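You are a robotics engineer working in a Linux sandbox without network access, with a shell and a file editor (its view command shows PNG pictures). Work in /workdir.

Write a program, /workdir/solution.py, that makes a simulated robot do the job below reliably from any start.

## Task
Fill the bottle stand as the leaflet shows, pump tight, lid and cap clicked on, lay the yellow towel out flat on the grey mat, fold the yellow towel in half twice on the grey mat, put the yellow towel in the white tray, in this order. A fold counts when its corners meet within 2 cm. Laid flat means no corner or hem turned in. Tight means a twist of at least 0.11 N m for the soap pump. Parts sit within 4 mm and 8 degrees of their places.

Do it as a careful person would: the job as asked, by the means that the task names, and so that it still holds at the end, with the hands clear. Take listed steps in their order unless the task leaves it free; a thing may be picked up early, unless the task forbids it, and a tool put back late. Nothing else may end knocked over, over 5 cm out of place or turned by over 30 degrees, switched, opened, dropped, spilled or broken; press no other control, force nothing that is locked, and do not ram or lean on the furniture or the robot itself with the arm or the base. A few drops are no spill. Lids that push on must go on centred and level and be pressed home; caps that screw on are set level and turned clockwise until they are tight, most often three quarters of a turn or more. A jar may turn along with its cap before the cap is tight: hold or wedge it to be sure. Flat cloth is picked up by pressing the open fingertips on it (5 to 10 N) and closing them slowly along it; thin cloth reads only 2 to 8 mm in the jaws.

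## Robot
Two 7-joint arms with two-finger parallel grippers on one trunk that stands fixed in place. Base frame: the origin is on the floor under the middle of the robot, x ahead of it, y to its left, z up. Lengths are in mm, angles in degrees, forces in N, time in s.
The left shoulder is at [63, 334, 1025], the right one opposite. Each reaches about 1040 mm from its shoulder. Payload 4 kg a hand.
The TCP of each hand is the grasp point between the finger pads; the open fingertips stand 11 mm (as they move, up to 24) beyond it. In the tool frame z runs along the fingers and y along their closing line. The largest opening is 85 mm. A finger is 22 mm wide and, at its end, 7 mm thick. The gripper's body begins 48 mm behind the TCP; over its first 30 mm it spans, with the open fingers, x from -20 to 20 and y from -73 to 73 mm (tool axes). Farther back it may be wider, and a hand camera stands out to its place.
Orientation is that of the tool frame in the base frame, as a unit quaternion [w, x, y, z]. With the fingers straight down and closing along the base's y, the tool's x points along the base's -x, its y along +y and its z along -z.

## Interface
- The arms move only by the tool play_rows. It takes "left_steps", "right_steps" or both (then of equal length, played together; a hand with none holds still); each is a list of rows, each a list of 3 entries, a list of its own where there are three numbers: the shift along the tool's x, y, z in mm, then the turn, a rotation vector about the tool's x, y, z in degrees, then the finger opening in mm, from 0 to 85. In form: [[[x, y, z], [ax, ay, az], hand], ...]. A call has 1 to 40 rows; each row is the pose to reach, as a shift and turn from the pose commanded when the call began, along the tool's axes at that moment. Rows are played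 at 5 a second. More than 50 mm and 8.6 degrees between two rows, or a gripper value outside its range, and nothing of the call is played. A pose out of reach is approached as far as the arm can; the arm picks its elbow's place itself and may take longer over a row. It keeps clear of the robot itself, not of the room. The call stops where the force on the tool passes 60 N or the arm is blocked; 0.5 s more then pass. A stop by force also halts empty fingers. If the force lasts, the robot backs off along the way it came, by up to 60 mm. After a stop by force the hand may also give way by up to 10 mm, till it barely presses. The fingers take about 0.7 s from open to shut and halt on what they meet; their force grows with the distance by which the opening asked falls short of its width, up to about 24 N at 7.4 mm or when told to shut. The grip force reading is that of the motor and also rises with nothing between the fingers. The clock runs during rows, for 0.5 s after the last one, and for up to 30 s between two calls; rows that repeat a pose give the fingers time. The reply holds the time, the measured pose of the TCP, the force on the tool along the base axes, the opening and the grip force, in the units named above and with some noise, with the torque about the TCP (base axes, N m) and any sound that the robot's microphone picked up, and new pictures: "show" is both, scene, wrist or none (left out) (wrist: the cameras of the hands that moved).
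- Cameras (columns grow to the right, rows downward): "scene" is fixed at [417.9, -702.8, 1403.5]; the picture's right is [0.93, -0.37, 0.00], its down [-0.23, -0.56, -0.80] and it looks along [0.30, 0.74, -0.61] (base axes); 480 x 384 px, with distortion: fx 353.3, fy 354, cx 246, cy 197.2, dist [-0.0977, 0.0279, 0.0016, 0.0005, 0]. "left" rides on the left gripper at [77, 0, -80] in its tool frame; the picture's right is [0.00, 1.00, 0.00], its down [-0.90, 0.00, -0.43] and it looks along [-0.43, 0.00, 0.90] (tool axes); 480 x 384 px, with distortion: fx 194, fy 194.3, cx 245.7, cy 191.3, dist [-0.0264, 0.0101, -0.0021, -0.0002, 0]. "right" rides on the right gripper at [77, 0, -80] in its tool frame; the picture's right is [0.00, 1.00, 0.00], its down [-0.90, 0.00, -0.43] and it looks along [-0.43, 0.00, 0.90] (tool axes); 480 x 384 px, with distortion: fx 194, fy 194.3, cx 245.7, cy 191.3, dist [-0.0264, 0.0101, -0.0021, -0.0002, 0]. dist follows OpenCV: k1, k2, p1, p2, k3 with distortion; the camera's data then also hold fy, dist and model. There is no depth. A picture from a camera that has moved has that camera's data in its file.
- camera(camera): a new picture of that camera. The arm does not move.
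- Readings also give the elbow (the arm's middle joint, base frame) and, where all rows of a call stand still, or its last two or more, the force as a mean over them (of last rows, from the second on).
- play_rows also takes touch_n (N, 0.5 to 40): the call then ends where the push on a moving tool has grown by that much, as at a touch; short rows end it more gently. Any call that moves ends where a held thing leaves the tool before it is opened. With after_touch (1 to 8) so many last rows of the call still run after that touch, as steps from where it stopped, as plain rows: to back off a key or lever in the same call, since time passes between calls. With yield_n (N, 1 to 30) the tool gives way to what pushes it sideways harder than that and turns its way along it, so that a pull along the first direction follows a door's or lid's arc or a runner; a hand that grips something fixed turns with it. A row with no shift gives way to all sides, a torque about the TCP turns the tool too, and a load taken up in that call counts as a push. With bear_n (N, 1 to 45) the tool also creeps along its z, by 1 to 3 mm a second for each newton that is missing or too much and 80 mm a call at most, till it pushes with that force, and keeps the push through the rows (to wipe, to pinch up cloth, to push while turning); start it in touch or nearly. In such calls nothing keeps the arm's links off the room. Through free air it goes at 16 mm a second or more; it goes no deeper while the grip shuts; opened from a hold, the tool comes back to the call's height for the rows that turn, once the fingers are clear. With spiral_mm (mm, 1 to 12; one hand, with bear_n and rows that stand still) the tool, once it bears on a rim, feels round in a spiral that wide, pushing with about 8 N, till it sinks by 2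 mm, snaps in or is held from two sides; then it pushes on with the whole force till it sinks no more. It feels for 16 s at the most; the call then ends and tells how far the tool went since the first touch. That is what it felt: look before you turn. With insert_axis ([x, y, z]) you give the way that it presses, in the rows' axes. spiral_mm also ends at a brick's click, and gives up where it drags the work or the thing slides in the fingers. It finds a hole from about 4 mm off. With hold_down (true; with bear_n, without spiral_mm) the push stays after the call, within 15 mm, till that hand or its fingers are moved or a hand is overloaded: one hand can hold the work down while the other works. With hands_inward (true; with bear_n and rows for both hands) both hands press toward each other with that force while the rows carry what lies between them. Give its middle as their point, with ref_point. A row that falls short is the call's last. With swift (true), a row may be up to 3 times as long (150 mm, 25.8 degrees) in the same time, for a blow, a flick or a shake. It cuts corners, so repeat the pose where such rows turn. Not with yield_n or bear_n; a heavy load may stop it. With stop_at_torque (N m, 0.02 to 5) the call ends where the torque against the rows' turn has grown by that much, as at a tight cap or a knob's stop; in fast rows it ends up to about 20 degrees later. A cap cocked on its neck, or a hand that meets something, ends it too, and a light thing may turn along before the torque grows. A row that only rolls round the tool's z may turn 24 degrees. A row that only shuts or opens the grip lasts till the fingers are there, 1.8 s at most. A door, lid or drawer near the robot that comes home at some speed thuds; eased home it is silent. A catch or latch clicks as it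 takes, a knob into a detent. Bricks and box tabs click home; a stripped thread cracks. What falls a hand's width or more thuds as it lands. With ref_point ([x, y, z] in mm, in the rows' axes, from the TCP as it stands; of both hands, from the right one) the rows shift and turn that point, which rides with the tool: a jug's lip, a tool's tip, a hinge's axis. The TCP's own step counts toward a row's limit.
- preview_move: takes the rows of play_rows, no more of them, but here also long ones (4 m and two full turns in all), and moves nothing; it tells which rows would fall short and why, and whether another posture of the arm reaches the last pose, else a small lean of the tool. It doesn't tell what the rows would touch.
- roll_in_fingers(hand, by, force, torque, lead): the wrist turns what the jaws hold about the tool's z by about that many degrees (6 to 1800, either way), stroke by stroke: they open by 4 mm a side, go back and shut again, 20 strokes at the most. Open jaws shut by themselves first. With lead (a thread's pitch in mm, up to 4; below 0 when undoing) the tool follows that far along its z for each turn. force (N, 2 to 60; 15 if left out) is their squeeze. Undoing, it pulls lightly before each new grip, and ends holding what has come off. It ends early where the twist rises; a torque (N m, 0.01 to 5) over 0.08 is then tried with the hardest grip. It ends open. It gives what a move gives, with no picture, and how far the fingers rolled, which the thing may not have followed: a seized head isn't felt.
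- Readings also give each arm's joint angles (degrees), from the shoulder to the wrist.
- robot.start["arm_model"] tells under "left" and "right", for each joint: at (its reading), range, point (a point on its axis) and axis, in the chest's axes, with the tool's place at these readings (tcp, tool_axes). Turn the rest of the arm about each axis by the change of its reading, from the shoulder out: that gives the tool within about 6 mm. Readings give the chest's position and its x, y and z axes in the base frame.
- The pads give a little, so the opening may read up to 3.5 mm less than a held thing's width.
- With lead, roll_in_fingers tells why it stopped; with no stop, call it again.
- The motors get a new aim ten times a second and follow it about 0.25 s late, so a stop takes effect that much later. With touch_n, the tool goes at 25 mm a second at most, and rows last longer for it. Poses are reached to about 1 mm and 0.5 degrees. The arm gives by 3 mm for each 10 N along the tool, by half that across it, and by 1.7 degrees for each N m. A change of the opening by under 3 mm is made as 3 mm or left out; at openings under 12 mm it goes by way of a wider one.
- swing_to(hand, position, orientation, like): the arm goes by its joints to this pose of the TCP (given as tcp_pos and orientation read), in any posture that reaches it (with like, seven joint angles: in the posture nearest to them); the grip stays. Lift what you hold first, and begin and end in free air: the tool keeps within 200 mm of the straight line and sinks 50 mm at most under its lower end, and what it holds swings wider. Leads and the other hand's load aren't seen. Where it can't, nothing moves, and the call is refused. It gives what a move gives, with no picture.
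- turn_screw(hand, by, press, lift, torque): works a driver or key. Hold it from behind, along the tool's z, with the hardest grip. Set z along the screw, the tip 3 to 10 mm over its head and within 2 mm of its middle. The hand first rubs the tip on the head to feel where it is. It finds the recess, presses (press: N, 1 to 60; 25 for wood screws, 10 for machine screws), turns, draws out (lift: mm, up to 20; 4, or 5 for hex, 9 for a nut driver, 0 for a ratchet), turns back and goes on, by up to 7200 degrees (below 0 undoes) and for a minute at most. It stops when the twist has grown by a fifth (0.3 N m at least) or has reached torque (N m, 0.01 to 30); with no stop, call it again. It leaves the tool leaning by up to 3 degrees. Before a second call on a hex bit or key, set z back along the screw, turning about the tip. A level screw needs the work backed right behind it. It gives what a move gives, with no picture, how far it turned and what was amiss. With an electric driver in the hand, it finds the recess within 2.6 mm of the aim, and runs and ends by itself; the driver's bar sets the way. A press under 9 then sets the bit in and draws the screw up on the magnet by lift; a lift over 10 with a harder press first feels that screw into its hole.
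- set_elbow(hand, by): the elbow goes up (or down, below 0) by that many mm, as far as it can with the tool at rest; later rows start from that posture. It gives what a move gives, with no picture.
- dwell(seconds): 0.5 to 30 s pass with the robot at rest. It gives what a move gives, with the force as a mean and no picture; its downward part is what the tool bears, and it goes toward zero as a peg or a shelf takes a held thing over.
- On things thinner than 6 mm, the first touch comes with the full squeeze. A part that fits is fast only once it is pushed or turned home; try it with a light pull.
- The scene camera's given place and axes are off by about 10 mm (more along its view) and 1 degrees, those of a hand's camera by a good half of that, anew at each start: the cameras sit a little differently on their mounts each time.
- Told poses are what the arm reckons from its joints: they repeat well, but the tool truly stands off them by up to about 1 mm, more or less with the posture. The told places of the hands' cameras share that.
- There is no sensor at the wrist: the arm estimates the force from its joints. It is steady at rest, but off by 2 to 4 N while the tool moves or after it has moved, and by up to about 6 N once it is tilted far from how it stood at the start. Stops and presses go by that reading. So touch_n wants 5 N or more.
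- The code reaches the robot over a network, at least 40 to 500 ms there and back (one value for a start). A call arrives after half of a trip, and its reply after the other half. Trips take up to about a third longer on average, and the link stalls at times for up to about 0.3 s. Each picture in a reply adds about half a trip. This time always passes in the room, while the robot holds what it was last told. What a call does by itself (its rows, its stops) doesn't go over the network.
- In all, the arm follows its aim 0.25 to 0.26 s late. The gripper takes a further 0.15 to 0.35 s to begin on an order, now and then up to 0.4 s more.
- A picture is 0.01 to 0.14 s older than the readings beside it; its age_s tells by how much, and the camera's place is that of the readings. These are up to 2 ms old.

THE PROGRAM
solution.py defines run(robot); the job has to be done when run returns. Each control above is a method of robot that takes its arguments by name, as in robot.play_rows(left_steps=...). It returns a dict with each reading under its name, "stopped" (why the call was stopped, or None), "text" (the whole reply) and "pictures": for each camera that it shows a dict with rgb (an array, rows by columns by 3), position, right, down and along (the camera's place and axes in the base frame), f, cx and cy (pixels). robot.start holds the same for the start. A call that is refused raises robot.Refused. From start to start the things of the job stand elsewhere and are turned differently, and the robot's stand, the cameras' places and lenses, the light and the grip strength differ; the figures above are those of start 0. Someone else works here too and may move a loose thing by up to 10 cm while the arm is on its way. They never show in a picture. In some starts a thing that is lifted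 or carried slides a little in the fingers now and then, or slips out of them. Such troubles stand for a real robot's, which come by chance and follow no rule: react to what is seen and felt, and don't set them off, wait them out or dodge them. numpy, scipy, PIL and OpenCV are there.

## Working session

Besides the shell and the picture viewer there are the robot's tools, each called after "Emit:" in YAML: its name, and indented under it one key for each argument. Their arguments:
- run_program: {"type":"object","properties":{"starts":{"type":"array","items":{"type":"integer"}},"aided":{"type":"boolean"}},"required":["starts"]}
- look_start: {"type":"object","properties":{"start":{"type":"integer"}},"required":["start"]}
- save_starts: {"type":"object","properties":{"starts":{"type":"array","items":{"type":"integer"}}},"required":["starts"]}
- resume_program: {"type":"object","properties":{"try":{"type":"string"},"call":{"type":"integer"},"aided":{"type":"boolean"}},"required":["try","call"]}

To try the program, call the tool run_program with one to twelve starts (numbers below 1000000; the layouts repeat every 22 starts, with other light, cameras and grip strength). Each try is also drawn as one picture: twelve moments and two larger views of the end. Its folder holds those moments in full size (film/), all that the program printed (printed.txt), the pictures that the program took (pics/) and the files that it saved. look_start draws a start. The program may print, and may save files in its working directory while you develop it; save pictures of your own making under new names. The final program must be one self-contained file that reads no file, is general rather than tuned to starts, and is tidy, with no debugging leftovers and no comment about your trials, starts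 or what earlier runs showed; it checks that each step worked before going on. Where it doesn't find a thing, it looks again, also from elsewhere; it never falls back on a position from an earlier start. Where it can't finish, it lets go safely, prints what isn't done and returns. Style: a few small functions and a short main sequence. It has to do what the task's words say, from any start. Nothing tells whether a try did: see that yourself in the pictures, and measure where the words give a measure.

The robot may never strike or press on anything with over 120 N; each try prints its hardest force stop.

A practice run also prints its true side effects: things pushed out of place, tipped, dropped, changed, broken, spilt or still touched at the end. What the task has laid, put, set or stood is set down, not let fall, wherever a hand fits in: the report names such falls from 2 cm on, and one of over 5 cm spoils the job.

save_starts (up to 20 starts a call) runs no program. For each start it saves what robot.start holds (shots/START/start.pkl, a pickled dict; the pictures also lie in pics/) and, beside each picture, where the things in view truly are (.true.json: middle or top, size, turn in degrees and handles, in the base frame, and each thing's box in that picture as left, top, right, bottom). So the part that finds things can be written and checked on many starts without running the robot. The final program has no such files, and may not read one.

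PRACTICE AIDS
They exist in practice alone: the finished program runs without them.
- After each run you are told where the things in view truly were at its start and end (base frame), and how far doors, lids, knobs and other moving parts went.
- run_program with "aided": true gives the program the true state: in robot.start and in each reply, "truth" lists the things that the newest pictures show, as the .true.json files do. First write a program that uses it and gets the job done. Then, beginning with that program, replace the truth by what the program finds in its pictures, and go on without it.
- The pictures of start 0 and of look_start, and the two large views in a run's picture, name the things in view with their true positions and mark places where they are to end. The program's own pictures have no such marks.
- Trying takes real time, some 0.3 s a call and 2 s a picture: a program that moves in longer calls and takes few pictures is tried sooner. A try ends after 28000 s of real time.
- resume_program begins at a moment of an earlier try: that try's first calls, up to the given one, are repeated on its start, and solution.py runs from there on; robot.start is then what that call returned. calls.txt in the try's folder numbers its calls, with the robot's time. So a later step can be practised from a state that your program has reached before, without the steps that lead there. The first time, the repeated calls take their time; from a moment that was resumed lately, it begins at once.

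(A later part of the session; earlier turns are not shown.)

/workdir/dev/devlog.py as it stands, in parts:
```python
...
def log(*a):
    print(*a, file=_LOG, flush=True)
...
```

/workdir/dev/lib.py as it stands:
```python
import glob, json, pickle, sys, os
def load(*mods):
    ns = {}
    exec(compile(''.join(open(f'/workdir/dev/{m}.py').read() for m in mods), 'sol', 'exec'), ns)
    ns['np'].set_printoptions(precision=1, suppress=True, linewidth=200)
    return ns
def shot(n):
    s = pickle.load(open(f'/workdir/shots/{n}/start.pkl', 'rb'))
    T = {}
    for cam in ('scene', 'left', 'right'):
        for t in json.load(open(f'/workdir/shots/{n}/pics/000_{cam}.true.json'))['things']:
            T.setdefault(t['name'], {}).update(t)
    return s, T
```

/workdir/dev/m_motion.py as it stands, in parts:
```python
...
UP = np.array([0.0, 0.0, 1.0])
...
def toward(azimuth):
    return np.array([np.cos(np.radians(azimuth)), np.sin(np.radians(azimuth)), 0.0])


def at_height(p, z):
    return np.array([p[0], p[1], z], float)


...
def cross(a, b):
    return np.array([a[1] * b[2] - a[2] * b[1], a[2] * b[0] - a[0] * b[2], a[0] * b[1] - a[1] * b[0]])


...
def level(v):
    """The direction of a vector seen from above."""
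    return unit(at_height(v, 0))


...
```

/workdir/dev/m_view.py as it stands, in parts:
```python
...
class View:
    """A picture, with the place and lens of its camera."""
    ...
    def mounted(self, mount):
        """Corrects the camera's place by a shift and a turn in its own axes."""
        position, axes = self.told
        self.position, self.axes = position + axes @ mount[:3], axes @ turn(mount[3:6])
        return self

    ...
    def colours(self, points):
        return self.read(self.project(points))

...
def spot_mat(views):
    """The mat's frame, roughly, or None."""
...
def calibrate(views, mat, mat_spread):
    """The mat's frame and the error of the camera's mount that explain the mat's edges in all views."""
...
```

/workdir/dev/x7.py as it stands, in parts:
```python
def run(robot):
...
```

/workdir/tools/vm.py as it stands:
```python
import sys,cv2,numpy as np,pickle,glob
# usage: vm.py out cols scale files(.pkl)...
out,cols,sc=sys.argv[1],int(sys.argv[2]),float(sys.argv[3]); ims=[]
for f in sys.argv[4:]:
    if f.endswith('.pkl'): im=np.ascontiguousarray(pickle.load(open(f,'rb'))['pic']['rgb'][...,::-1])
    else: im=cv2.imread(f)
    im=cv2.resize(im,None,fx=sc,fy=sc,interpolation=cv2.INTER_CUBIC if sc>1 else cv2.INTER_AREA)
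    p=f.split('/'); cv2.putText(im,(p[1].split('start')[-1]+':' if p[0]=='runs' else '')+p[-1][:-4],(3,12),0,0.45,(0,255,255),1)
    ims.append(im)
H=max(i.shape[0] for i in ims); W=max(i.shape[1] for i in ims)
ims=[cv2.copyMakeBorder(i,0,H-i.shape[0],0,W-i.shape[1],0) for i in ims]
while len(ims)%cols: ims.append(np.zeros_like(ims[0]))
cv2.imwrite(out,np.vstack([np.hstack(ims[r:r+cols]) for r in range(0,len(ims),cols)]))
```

Emit:
run_program:
  starts: [0,4,13,18]
  aided: true

```text
start 0: the program ran to its end; ended at 98 s after 58 calls; force stops 0; side effects: none; picture: runs/013_start0/film.png
truly, at the start (base frame, mm): soap bottle middle [667.0, 529.0, 791.0], turned -99.0 degrees; freshener jar middle [548.0, 472.0, 767.0], turned 105.0 degrees; gargle bottle middle [617.0, 323.0, 784.0], turned 79.0 degrees; soap pump middle [675.0, 447.0, 763.0], turned -154.0 degrees; vented lid middle [633.0, 634.0, 749.0], turned 169.0 degrees; dosing cap middle [539.0, 321.0, 752.0], turned -68.0 degrees; yellow towel middle [925.0, -164.0, 758.0], its own corners [[898.0, -189.0, 743.0], [948.0, -261.0, 743.0], [961.0, -50.0, 743.0], [773.0, -96.0, 748.0]], 39% lying open; grey mat top [715.0, 90.0, 744.0], turned -90.0 degrees; white tray top [632.0, -280.0, 744.0], turned -87.0 degrees; pump holder middle [655.0, 410.0, 791.0], turned -90.0 degrees; white tray middle [632.0, -280.0, 752.0], turned -87.0 degrees; bottle stand middle [760.0, 413.0, 753.0], turned -90.0 degrees
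truly, at the end (base frame, mm): soap bottle middle [667.0, 529.0, 791.0], turned -99.0 degrees; freshener jar middle [548.0, 472.0, 767.0], turned 105.0 degrees; gargle bottle middle [617.0, 323.0, 784.0], turned 79.0 degrees; soap pump middle [675.0, 447.0, 763.0], turned -154.0 degrees; vented lid middle [633.0, 634.0, 749.0], turned 169.0 degrees; dosing cap middle [539.0, 321.0, 752.0], turned -68.0 degrees; yellow towel middle [925.0, -164.0, 758.0], its own corners [[898.0, -189.0, 743.0], [948.0, -261.0, 743.0], [961.0, -50.0, 743.0], [773.0, -96.0, 748.0]], 39% lying open; grey mat top [715.0, 90.0, 744.0], turned -90.0 degrees; white tray top [632.0, -280.0, 744.0], turned -87.0 degrees; pump holder middle [655.0, 410.0, 791.0], turned -90.0 degrees; white tray middle [632.0, -280.0, 752.0], turned -87.0 degrees; bottle stand middle [760.0, 413.0, 753.0], turned -90.0 degrees

start 4: the program ran to its end; ended at 117 s after 59 calls; force stops 0; side effects: none; picture: runs/013_start4/film.png
truly, at the start (base frame, mm): soap bottle middle [671.0, 495.0, 791.0], turned -91.0 degrees; freshener jar middle [604.0, 317.0, 767.0], turned -155.0 degrees; gargle bottle middle [563.0, 510.0, 784.0], turned -87.0 degrees; soap pump middle [624.0, 412.0, 811.0], turned -113.0 degrees; vented lid middle [624.0, 610.0, 749.0], turned 159.0 degrees; dosing cap middle [547.0, 620.0, 752.0], turned -35.0 degrees; yellow towel middle [877.0, -195.0, 760.0], its own corners [[849.0, -217.0, 743.0], [896.0, -289.0, 743.0], [902.0, -82.0, 748.0], [736.0, -127.0, 771.0]], 35% lying open; grey mat top [715.0, 90.0, 744.0], turned -90.0 degrees; white tray top [641.0, -256.0, 744.0], turned -90.0 degrees; pump holder middle [632.0, 409.0, 791.0], turned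 -113.0 degrees; white tray middle [641.0, -256.0, 752.0], turned -90.0 degrees; bottle stand middle [760.0, 413.0, 753.0], turned -90.0 degrees
truly, at the end (base frame, mm): soap bottle middle [671.0, 495.0, 791.0], turned -91.0 degrees; freshener jar middle [604.0, 317.0, 767.0], turned -155.0 degrees; gargle bottle middle [563.0, 510.0, 784.0], turned -87.0 degrees; soap pump middle [624.0, 412.0, 811.0], turned -113.0 degrees; vented lid middle [624.0, 610.0, 749.0], turned 159.0 degrees; dosing cap middle [547.0, 620.0, 752.0], turned -35.0 degrees; yellow towel middle [877.0, -195.0, 760.0], its own corners [[849.0, -217.0, 743.0], [896.0, -289.0, 743.0], [902.0, -82.0, 748.0], [736.0, -127.0, 771.0]], 35% lying open; grey mat top [715.0, 90.0, 744.0], turned -90.0 degrees; white tray top [641.0, -256.0, 744.0], turned -90.0 degrees; pump holder middle [632.0, 409.0, 791.0], turned -113.0 degrees; bottle stand middle [760.0, 413.0, 753.0], turned -90.0 degrees; white tray middle [641.0, -256.0, 752.0], turned -90.0 degrees

start 13: the program ran to its end; ended at 104 s after 58 calls; force stops 0; side effects: none; picture: runs/013_start13/film.png
truly, at the start (base frame, mm): soap bottle middle [733.0, 566.0, 791.0], turned 163.0 degrees; freshener jar middle [637.0, 527.0, 767.0], turned -73.0 degrees; gargle bottle middle [529.0, 321.0, 784.0], turned -83.0 degrees; soap pump middle [633.0, 380.0, 752.0], turned 160.0 degrees; vented lid middle [535.0, 403.0, 749.0], turned -63.0 degrees; dosing cap middle [544.0, 491.0, 752.0], turned -68.0 degrees; yellow towel middle [917.0, -174.0, 758.0], its own corners [[895.0, -190.0, 743.0], [928.0, -275.0, 745.0], [980.0, -52.0, 745.0], [783.0, -84.0, 747.0]], 37% lying open; grey mat top [715.0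, 90.0, 744.0], turned -90.0 degrees; white tray top [634.0, -249.0, 744.0], turned -87.0 degrees; white tray middle [634.0, -249.0, 752.0], turned -87.0 degrees; pump holder middle [672.0, 355.0, 791.0], turned -96.0 degrees
truly, at the end (base frame, mm): soap bottle middle [733.0, 566.0, 791.0], turned 163.0 degrees; freshener jar middle [637.0, 527.0, 767.0], turned -73.0 degrees; gargle bottle middle [529.0, 321.0, 784.0], turned -83.0 degrees; soap pump middle [633.0, 380.0, 752.0], turned 160.0 degrees; vented lid middle [535.0, 403.0, 749.0], turned -63.0 degrees; dosing cap middle [544.0, 491.0, 752.0], turned -68.0 degrees; yellow towel middle [917.0, -174.0, 758.0], its own corners [[895.0, -190.0, 743.0], [928.0, -275.0, 745.0], [980.0, -52.0, 745.0], [783.0, -84.0, 747.0]], 37% lying open; grey mat top [715.0, 90.0, 744.0], turned -90.0 degrees; white tray top [634.0, -249.0, 744.0], turned -87.0 degrees; pump holder middle [672.0, 355.0, 791.0], turned -96.0 degrees; white tray middle [634.0, -249.0, 752.0], turned -87.0 degrees; bottle stand middle [760.0, 413.0, 753.0], turned -90.0 degrees

start 18: the program ran to its end; ended at 79 s after 44 calls; force stops 0; side effects: none; picture: runs/013_start18/film.png
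truly, at the start (base frame, mm): soap bottle middle [870.0, -208.0, 791.0], turned 21.0 degrees; freshener jar middle [721.0, -88.0, 767.0], turned 125.0 degrees; gargle bottle middle [628.0, -300.0, 784.0], turned -141.0 degrees; soap pump middle [662.0, -124.0, 752.0], turned -132.0 degrees; vented lid middle [548.0, -178.0, 749.0], turned -21.0 degrees; dosing cap middle [583.0, -250.0, 752.0], turned -177.0 degrees; yellow towel middle [468.0, -842.0, 758.0], its own corners [[424.0, -835.0, 743.0], [402.0, -918.0, 743.0], [593.0, -803.0, 743.0], [414.0, -684.0, 749.0]], 41% lying open; grey mat top [499.0, -513.0, 744.0], turned -135.0 degrees; white tray top [182.0, -719.0, 744.0], turned -138.0 degrees; pump holder middle [679.0, -192.0, 791.0], turned -140.0 degrees; white tray middle [182.0, -719.0, 752.0], turned -138.0 degrees
truly, at the end (base frame, mm): soap bottle middle [870.0, -208.0, 791.0], turned 21.0 degrees; freshener jar middle [721.0, -88.0, 767.0], turned 125.0 degrees; gargle bottle middle [628.0, -300.0, 784.0], turned -141.0 degrees; soap pump middle [662.0, -124.0, 752.0], turned -132.0 degrees; vented lid middle [548.0, -178.0, 749.0], turned -21.0 degrees; dosing cap middle [583.0, -250.0, 752.0], turned -177.0 degrees; yellow towel middle [468.0, -842.0, 758.0], its own corners [[424.0, -835.0, 743.0], [402.0, -918.0, 743.0], [593.0, -803.0, 743.0], [414.0, -684.0, 749.0]], 41% lying open; grey mat top [499.0, -513.0, 744.0], turned -135.0 degrees; white tray top [182.0, -719.0, 744.0], turned -138.0 degrees; bottle stand middle [759.0, -316.0, 753.0], turned -135.0 degrees; pump holder middle [679.0, -192.0, 791.0], turned -140.0 degrees; white tray middle [182.0, -719.0, 752.0], turned -138.0 degrees
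```

```bash
cd /workdir; grep -h -E 'TROUBLE|reach|STOP' runs/013_*/log.txt | cut -c1-100,230-420; cat >> dev/lib.py <<'E'
def pics(run):
    out = {}
    for l in open(f'/workdir/runs/{run}/log.txt'):
        if l.startswith('PIC'):
            _, n, cam, tag = l.rstrip().split(' ', 3)
            out[cam, tag] = f'/workdir/runs/{run}/v/{int(n):03d}_{cam}.pkl'
    return out
def pk(f): return pickle.load(open(f, 'rb'))
E
cat > /tmp/c3.py <<'E'
import sys,time; sys.path.insert(0,'dev'); from lib import *
globals().update(load('m_motion','m_view'))
np.set_printoptions(precision=2)
for n in (0,4,13,18):
    s,T=shot(n); P=pics(f'013_start{n}')
    F=spot_mat([View(p,c!='scene') for c,p in s['pictures'].items()])
    for cam in ('right','left'):
        for sub in ([0,1,2,3,4,5],[0,3,4,5],[1,2,3,5]):
            if (cam,'cal0') not in P: continue
            vs=[View(pk(P[cam,f'cal{k}'])['pic'],True) for k in sub]; t=time.time()
            m,mount,seen=calibrate(vs,F,(20,20,10,3))
            print(n,cam,len(sub),m.origin-T['grey mat']['top'],round(m.azimuth-T['grey mat']['yaw']-90,2),mount,round(seen,2),round(time.time()-t,1))
E
python3 /tmp/c3.py; python3 - <<'E'
import sys,subprocess; sys.path.insert(0,'dev'); from lib import *
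P=pics('013_start13'); fs=[f[9:] for (c,t),f in P.items() if c=='left' and not t.startswith('cal')]
subprocess.run(['python3','tools/vm.py','viz/a.png','4','1']+fs)
E
```

```text
TROUBLE cal4 no pose to look from
TROUBLE cal4 no pose to look from
#56 t=95.5 rt=129 play_rows {'swift': True} | l n=8 p=[399.8, 322.7, 930.5] w=85.3 gf=0.1 F=[1.6, -0t 4, 7 at its end (1 is at the shoulder); short by 11.0 mm and 2.0 degrees)
TROUBLE freshener jar side a move stopped: out of reach
TROUBLE cal4 no pose to look from
TROUBLE cal4 no pose to look from
#58 t=103.8 rt=136 play_rows {'swift': True} | l n=9 p=[408.7, 279.0, 930.6] w=85.3 gf=0.1 F=[1.9, 3t 4, 7 at its end (1 is at the shoulder); short by 35.0 mm and 6.0 degrees)
TROUBLE gargle bottle side a move stopped: out of reach
TROUBLE cal4 no pose to look from
TROUBLE tray no pose to look from
TROUBLE sur3 no pose to look from
TROUBLE cal4 no pose to look from
TROUBLE cal4 no pose to look fromTraceback (most recent call last):
  File "/tmp/c3.py", line 10, in <module>
    vs=[View(pk(P[cam,f'cal{k}'])['pic'],True) for k in sub]; t=time.time()
                ~^^^^^^^^^^^^^^^
KeyError: ('right', 'cal4')
```

View /workdir/viz/a.png

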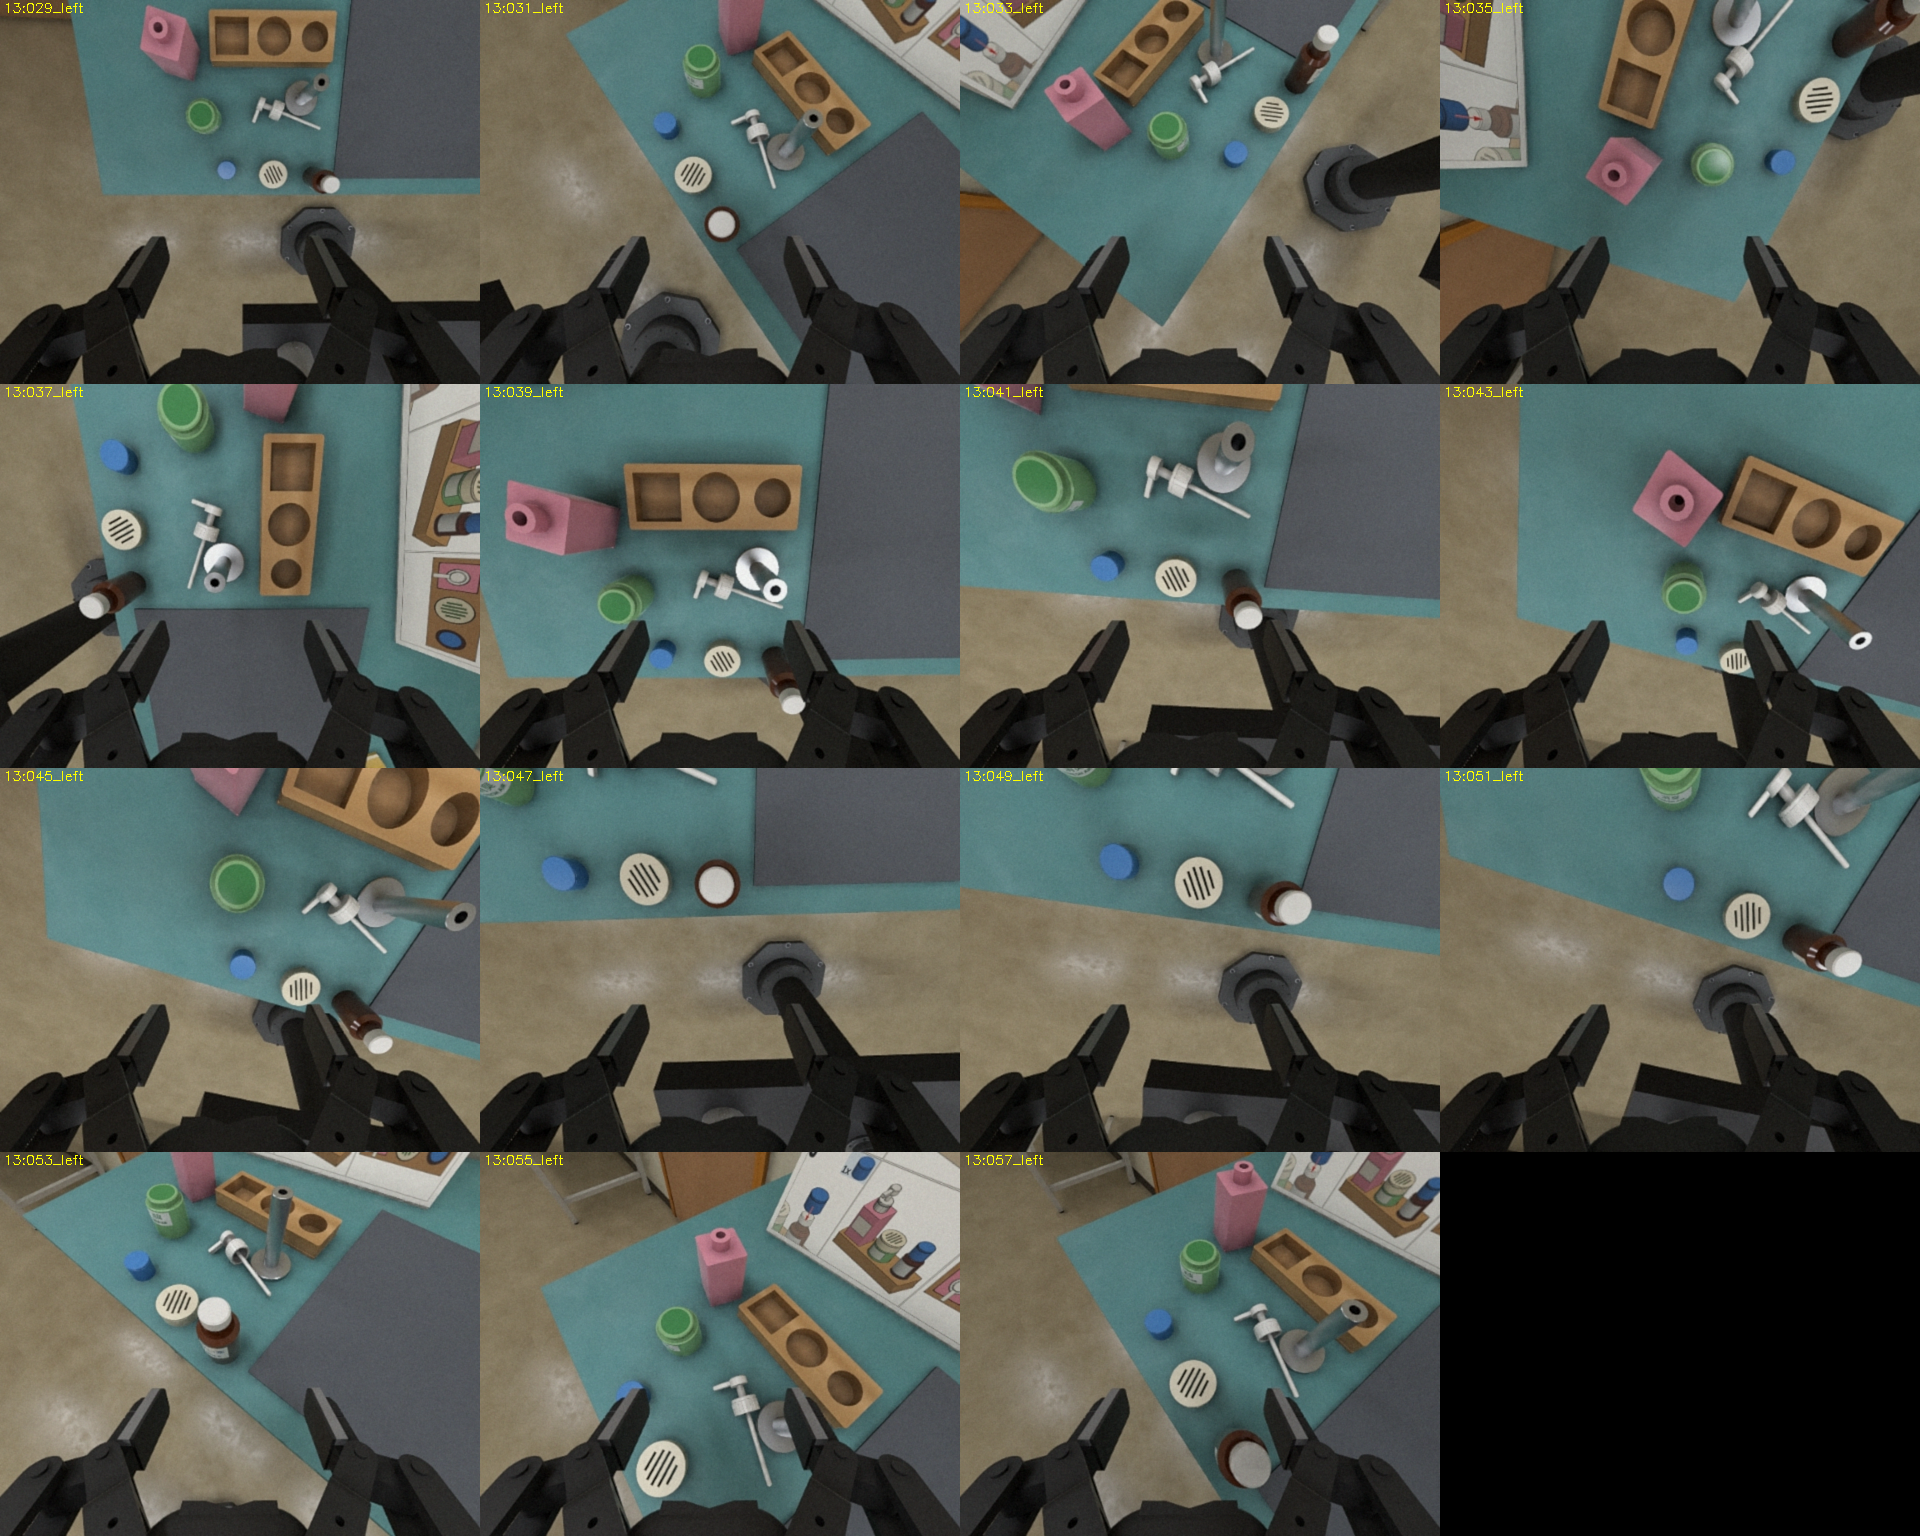

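```bash
cd /workdir; sed -i 's/for sub in (.*):/for sub in ([0,1,2,3,5],[0,3,5],[1,2,3,5]):/' /tmp/c3.py; python3 /tmp/c3.py
```

```text
0 right 5 [-0.2  -0.45 -1.86] 0.07 [-0.73  2.97 -5.72  0.34  0.44 -0.89] 0.91 0.7
0 right 3 [-0.71 -0.67  1.78] 0.14 [-0.7   3.93 -8.58  0.34  0.48 -0.96] 0.94 0.4
0 right 4 [-0.19 -0.6  -1.96] 0.05 [-0.78  2.79 -5.56  0.33  0.44 -0.87] 0.93 0.5
0 left 5 [1.02 0.68 0.23] 0.2 [ 5.66  4.12  1.13 -0.31  0.14 -0.34] 0.94 0.6
0 left 3 [0.39 0.77 5.76] 0.08 [ 5.41  6.2  -3.64 -0.23  0.11 -0.24] 0.94 0.3
0 left 4 [1.02 0.8  0.34] 0.21 [ 5.59  4.    0.95 -0.32  0.15 -0.35] 0.94 0.5
4 right 5 [ 0.91 -0.99 -2.06] 0.0 [ 6.92 -4.14  0.14 -0.02  0.3  -0.42] 0.92 0.6
4 right 3 [ 0.63 -0.81  0.38] 0.09 [ 7.01 -2.96 -2.22  0.04  0.3  -0.51] 0.94 0.3
4 right 4 [ 0.94 -1.05 -2.22] -0.01 [ 6.89 -4.32  0.27 -0.04  0.29 -0.4 ] 0.93 0.5
4 left 5 [ 0.73 -1.52  1.11] -0.13 [-1.98 -4.21  9.86 -0.64  0.44  0.36] 0.94 0.7
4 left 3 [-0.71 -1.38  6.98] -0.38 [-2.17 -2.71  5.72 -0.63  0.38  0.59] 0.95 0.4
4 left 4 [ 0.82 -1.27  0.36] -0.07 [-2.01 -4.86 10.71 -0.71  0.46  0.31] 0.94 0.5
13 right 5 [ 0.7   0.06 -0.32] 0.12 [-5.76 -2.66  0.08 -0.21  0.31  0.38] 0.9 0.6
13 right 3 [ 0.09 -0.45  3.26] 0.11 [-5.75 -2.14 -2.04 -0.27  0.31  0.38] 0.92 0.4
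13 right 4 [0.68 0.05 0.07] 0.09 [-5.77 -2.28 -0.2  -0.15  0.31  0.37] 0.9 0.5
13 left 5 [ 2.78  1.14 -1.64] 0.24 [ 5.35 -4.38 -4.66 -0.08  0.57 -0.22] 0.93 0.6
13 left 3 [1.56 1.55 3.67] 0.08 [ 5.34 -3.39 -8.03 -0.12  0.54 -0.1 ] 0.95 0.3
13 left 4 [ 2.41  1.21 -0.55] 0.18 [ 5.28 -3.34 -5.39  0.07  0.57 -0.16] 0.93 0.5
18 right 5 [ 1.05 -0.05  0.48] 0.12 [ 0.18 -1.18  0.11 -0.62  0.61 -0.45] 0.87 0.7
18 right 3 [0.5  0.22 3.76] 0.18 [ 0.29 -0.27 -2.34 -0.62  0.63 -0.52] 0.85 0.3
18 right 4 [ 0.96 -0.08  0.68] 0.11 [ 0.25 -1.06  0.04 -0.6   0.59 -0.45] 0.87 0.5
```

```bash
cd /workdir; cat >> dev/lib.py <<'E'
def calibrated(ns, run):
    """views by (cam, tag), with mounts"""
    n = int(run.split('start')[1]); s, _ = shot(n % 22); P = pics(run); np = ns['np']
    T = pk(f'/workdir/runs/{run}/T.pkl'); m = T['grey mat']; F = ns['Frame'](m['top'], m['yaw'] + 90); out = {}
    for cam in ('left', 'right'):
        vs = {k: ns['View'](pk(f)['pic'], True) for k, f in P.items() if k[0] == cam}
        if not vs: continue
        mat, mount, seen = ns['calibrate']([v for k, v in vs.items() if k[1].startswith('cal')], F, (20, 20, 0.05, 3))
        out.update({k: v.mounted(mount) for k, v in vs.items()})
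    return out, T, F
E
cat > /tmp/c4.py <<'E'
import sys,time; sys.path.insert(0,'dev'); from lib import *
ns=load('m_motion','m_view'); globals().update(ns)
def plane(v,o,a,b,ra,rb,s=4,tick=10):
    A=np.arange(ra[0],ra[1],1/s); B=np.arange(rb[1],rb[0],-1/s)
    im=v.colours(o+A[None,:,None]*a+B[:,None,None]*b).clip(0,255).astype(np.uint8)[...,::-1].copy()
    for x in range(int(np.ceil(ra[0]/tick))*tick,ra[1],tick):
        for y in range(int(np.ceil(rb[0]/tick))*tick,rb[1],tick): cv2.circle(im,(int((x-ra[0])*s),int((rb[1]-y)*s)),1,(0,0,255) if x and y else (0,255,255),-1)
    return im
V,T,F=calibrated(ns,'013_start13')
ims=[]
c=np.array(T['soap pump']['centre']); ims.append(plane(V['left','soap pump top'],at_height(c,755),toward(0),toward(90),(-50,50),(-80,70)))
for name,tag in (('soap bottle','soap bottle side'),('freshener jar','soap pump side'),('gargle bottle','soap pump side')):
    c=at_height(T[name]['centre'],740); v=V['left',tag]; d=level(c-v.position)
    ims.append(plane(v,c,cross(d,UP),UP,(-45,45),(-30,120)))
V4,T4,_=calibrated(ns,'013_start4'); c=at_height(T4['pump holder']['centre'],740); v=V4['left','soap pump side']; d=level(c-v.position)
ims.append(plane(v,c,cross(d,UP),UP,(-45,45),(10,160)))
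top=np.hstack(ims)
st=plane(V['left','sur5'],np.array([760,413,766.]),toward(-90),toward(0),(-110,110),(-50,50))
ims=[st]+[plane(V['left',n+' top'],at_height(T[n]['centre'],T[n]['foot_top_z'][1]),toward(-90),toward(0),(-30,30),(-50,50)) for n in ('soap bottle','freshener jar','gargle bottle','vented lid')]
bot=np.hstack(ims); W=max(top.shape[1],bot.shape[1])
cv2.imwrite('viz/a.png',np.vstack([cv2.copyMakeBorder(i,0,0,0,W-i.shape[1],0) for i in (top,bot)]))
for k in ('soap pump','vented lid','dosing cap','gargle bottle'): print({a:b for a,b in T[k].items() if a!='box'})
print({a:b for a,b in T4['soap pump'].items() if a!='box'})
E
python3 /tmp/c4.py
```

```text
{'name': 'soap pump', 'centre': [633.0, 380.0, 752.0], 'size': [31.0, 50.0, 122.0], 'yaw': 160.0, 'tilt': 90, 'foot_top_z': [729.0, 775.0]}
{'name': 'vented lid', 'centre': [535.0, 403.0, 749.0], 'size': [53.0, 53.0, 18.0], 'yaw': -63.0, 'tilt': 0, 'foot_top_z': [740.0, 758.0]}
{'name': 'dosing cap', 'centre': [544.0, 491.0, 752.0], 'size': [34.0, 34.0, 24.0], 'yaw': -68.0, 'tilt': 0, 'foot_top_z': [740.0, 764.0]}
{'name': 'gargle bottle', 'centre': [529.0, 321.0, 784.0], 'size': [41.0, 41.0, 88.0], 'yaw': -83.0, 'tilt': 0, 'foot_top_z': [740.0, 828.0]}
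{'name': 'soap pump', 'centre': [624.0, 412.0, 811.0], 'size': [31.0, 50.0, 122.0], 'yaw': -113.0, 'tilt': 0, 'foot_top_z': [750.0, 872.0]}
```

View /workdir/viz/a.png

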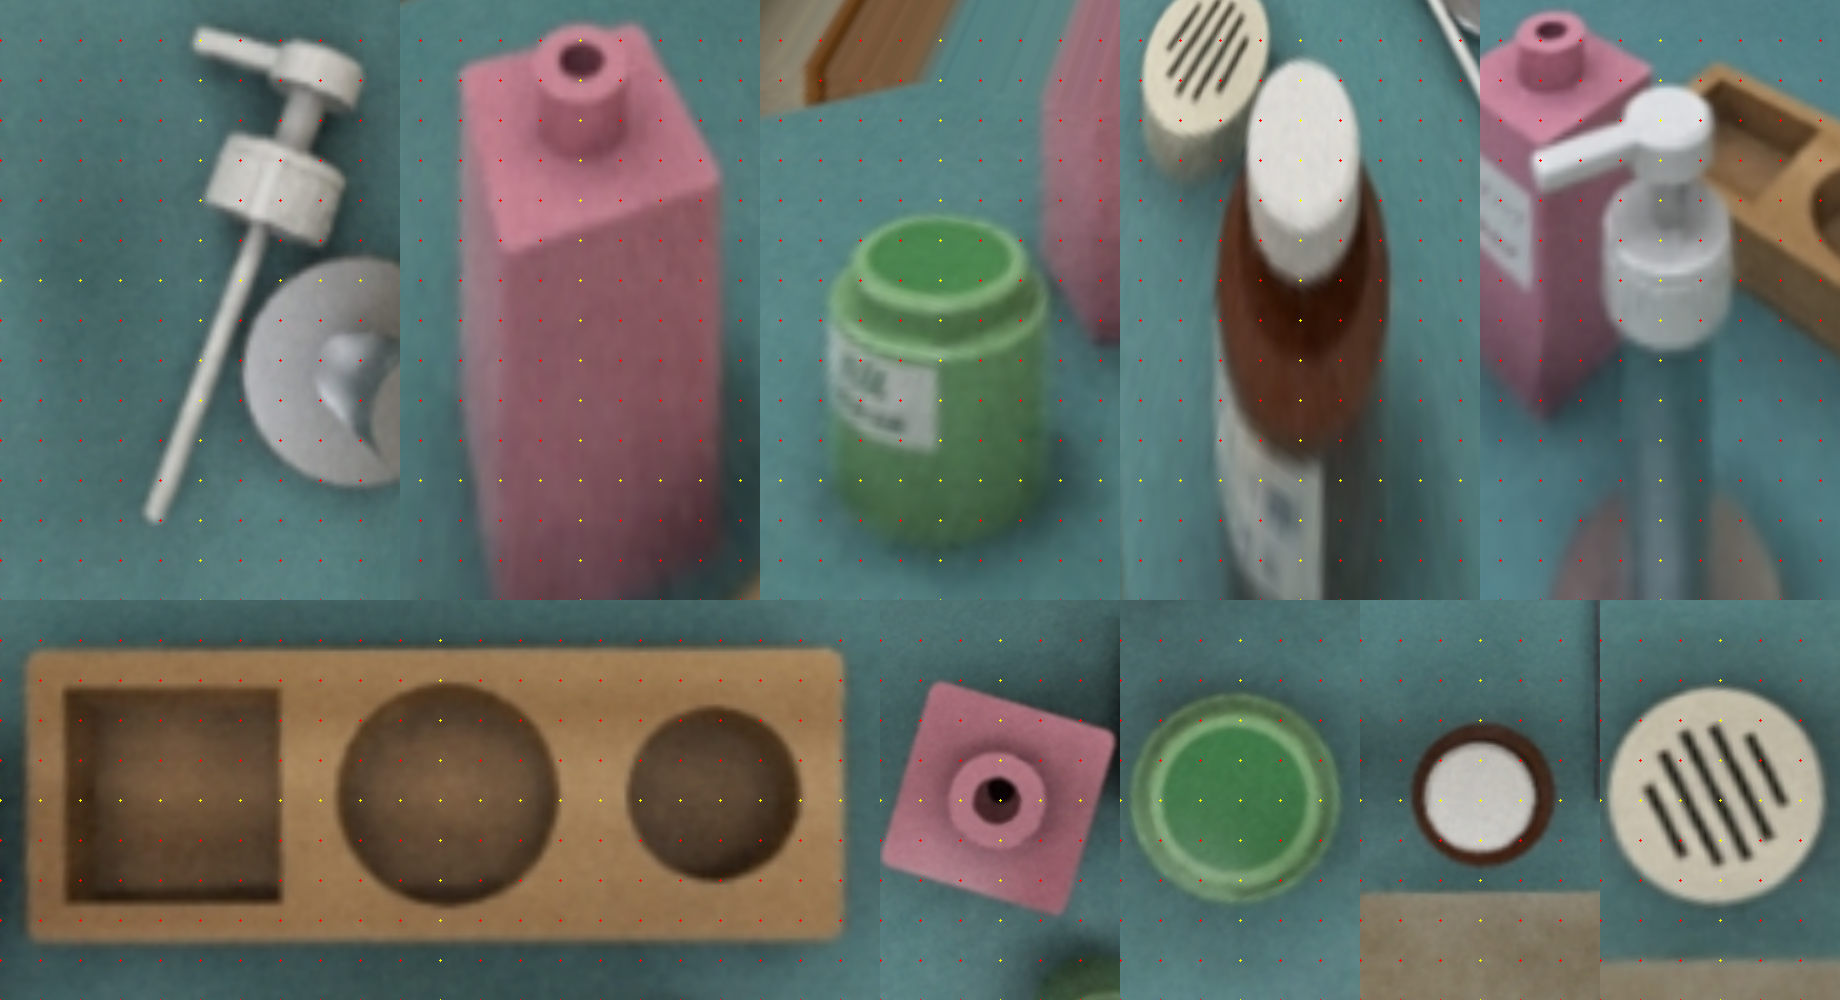

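```bash
cd /workdir; ls; ls dev tools
```

```text
dev
pics
runs
shots
solution.py
start0
tools
viz
dev:
base0.py
devlog.py
lib.py
m_motion.py
m_view.py
old_motion.py
x1.py
x2.py
x3.py
x4.py
x5.py
x6.py
x7.py
xc.py

tools:
mont.py
ov.py
sum.sh
vm.py
```

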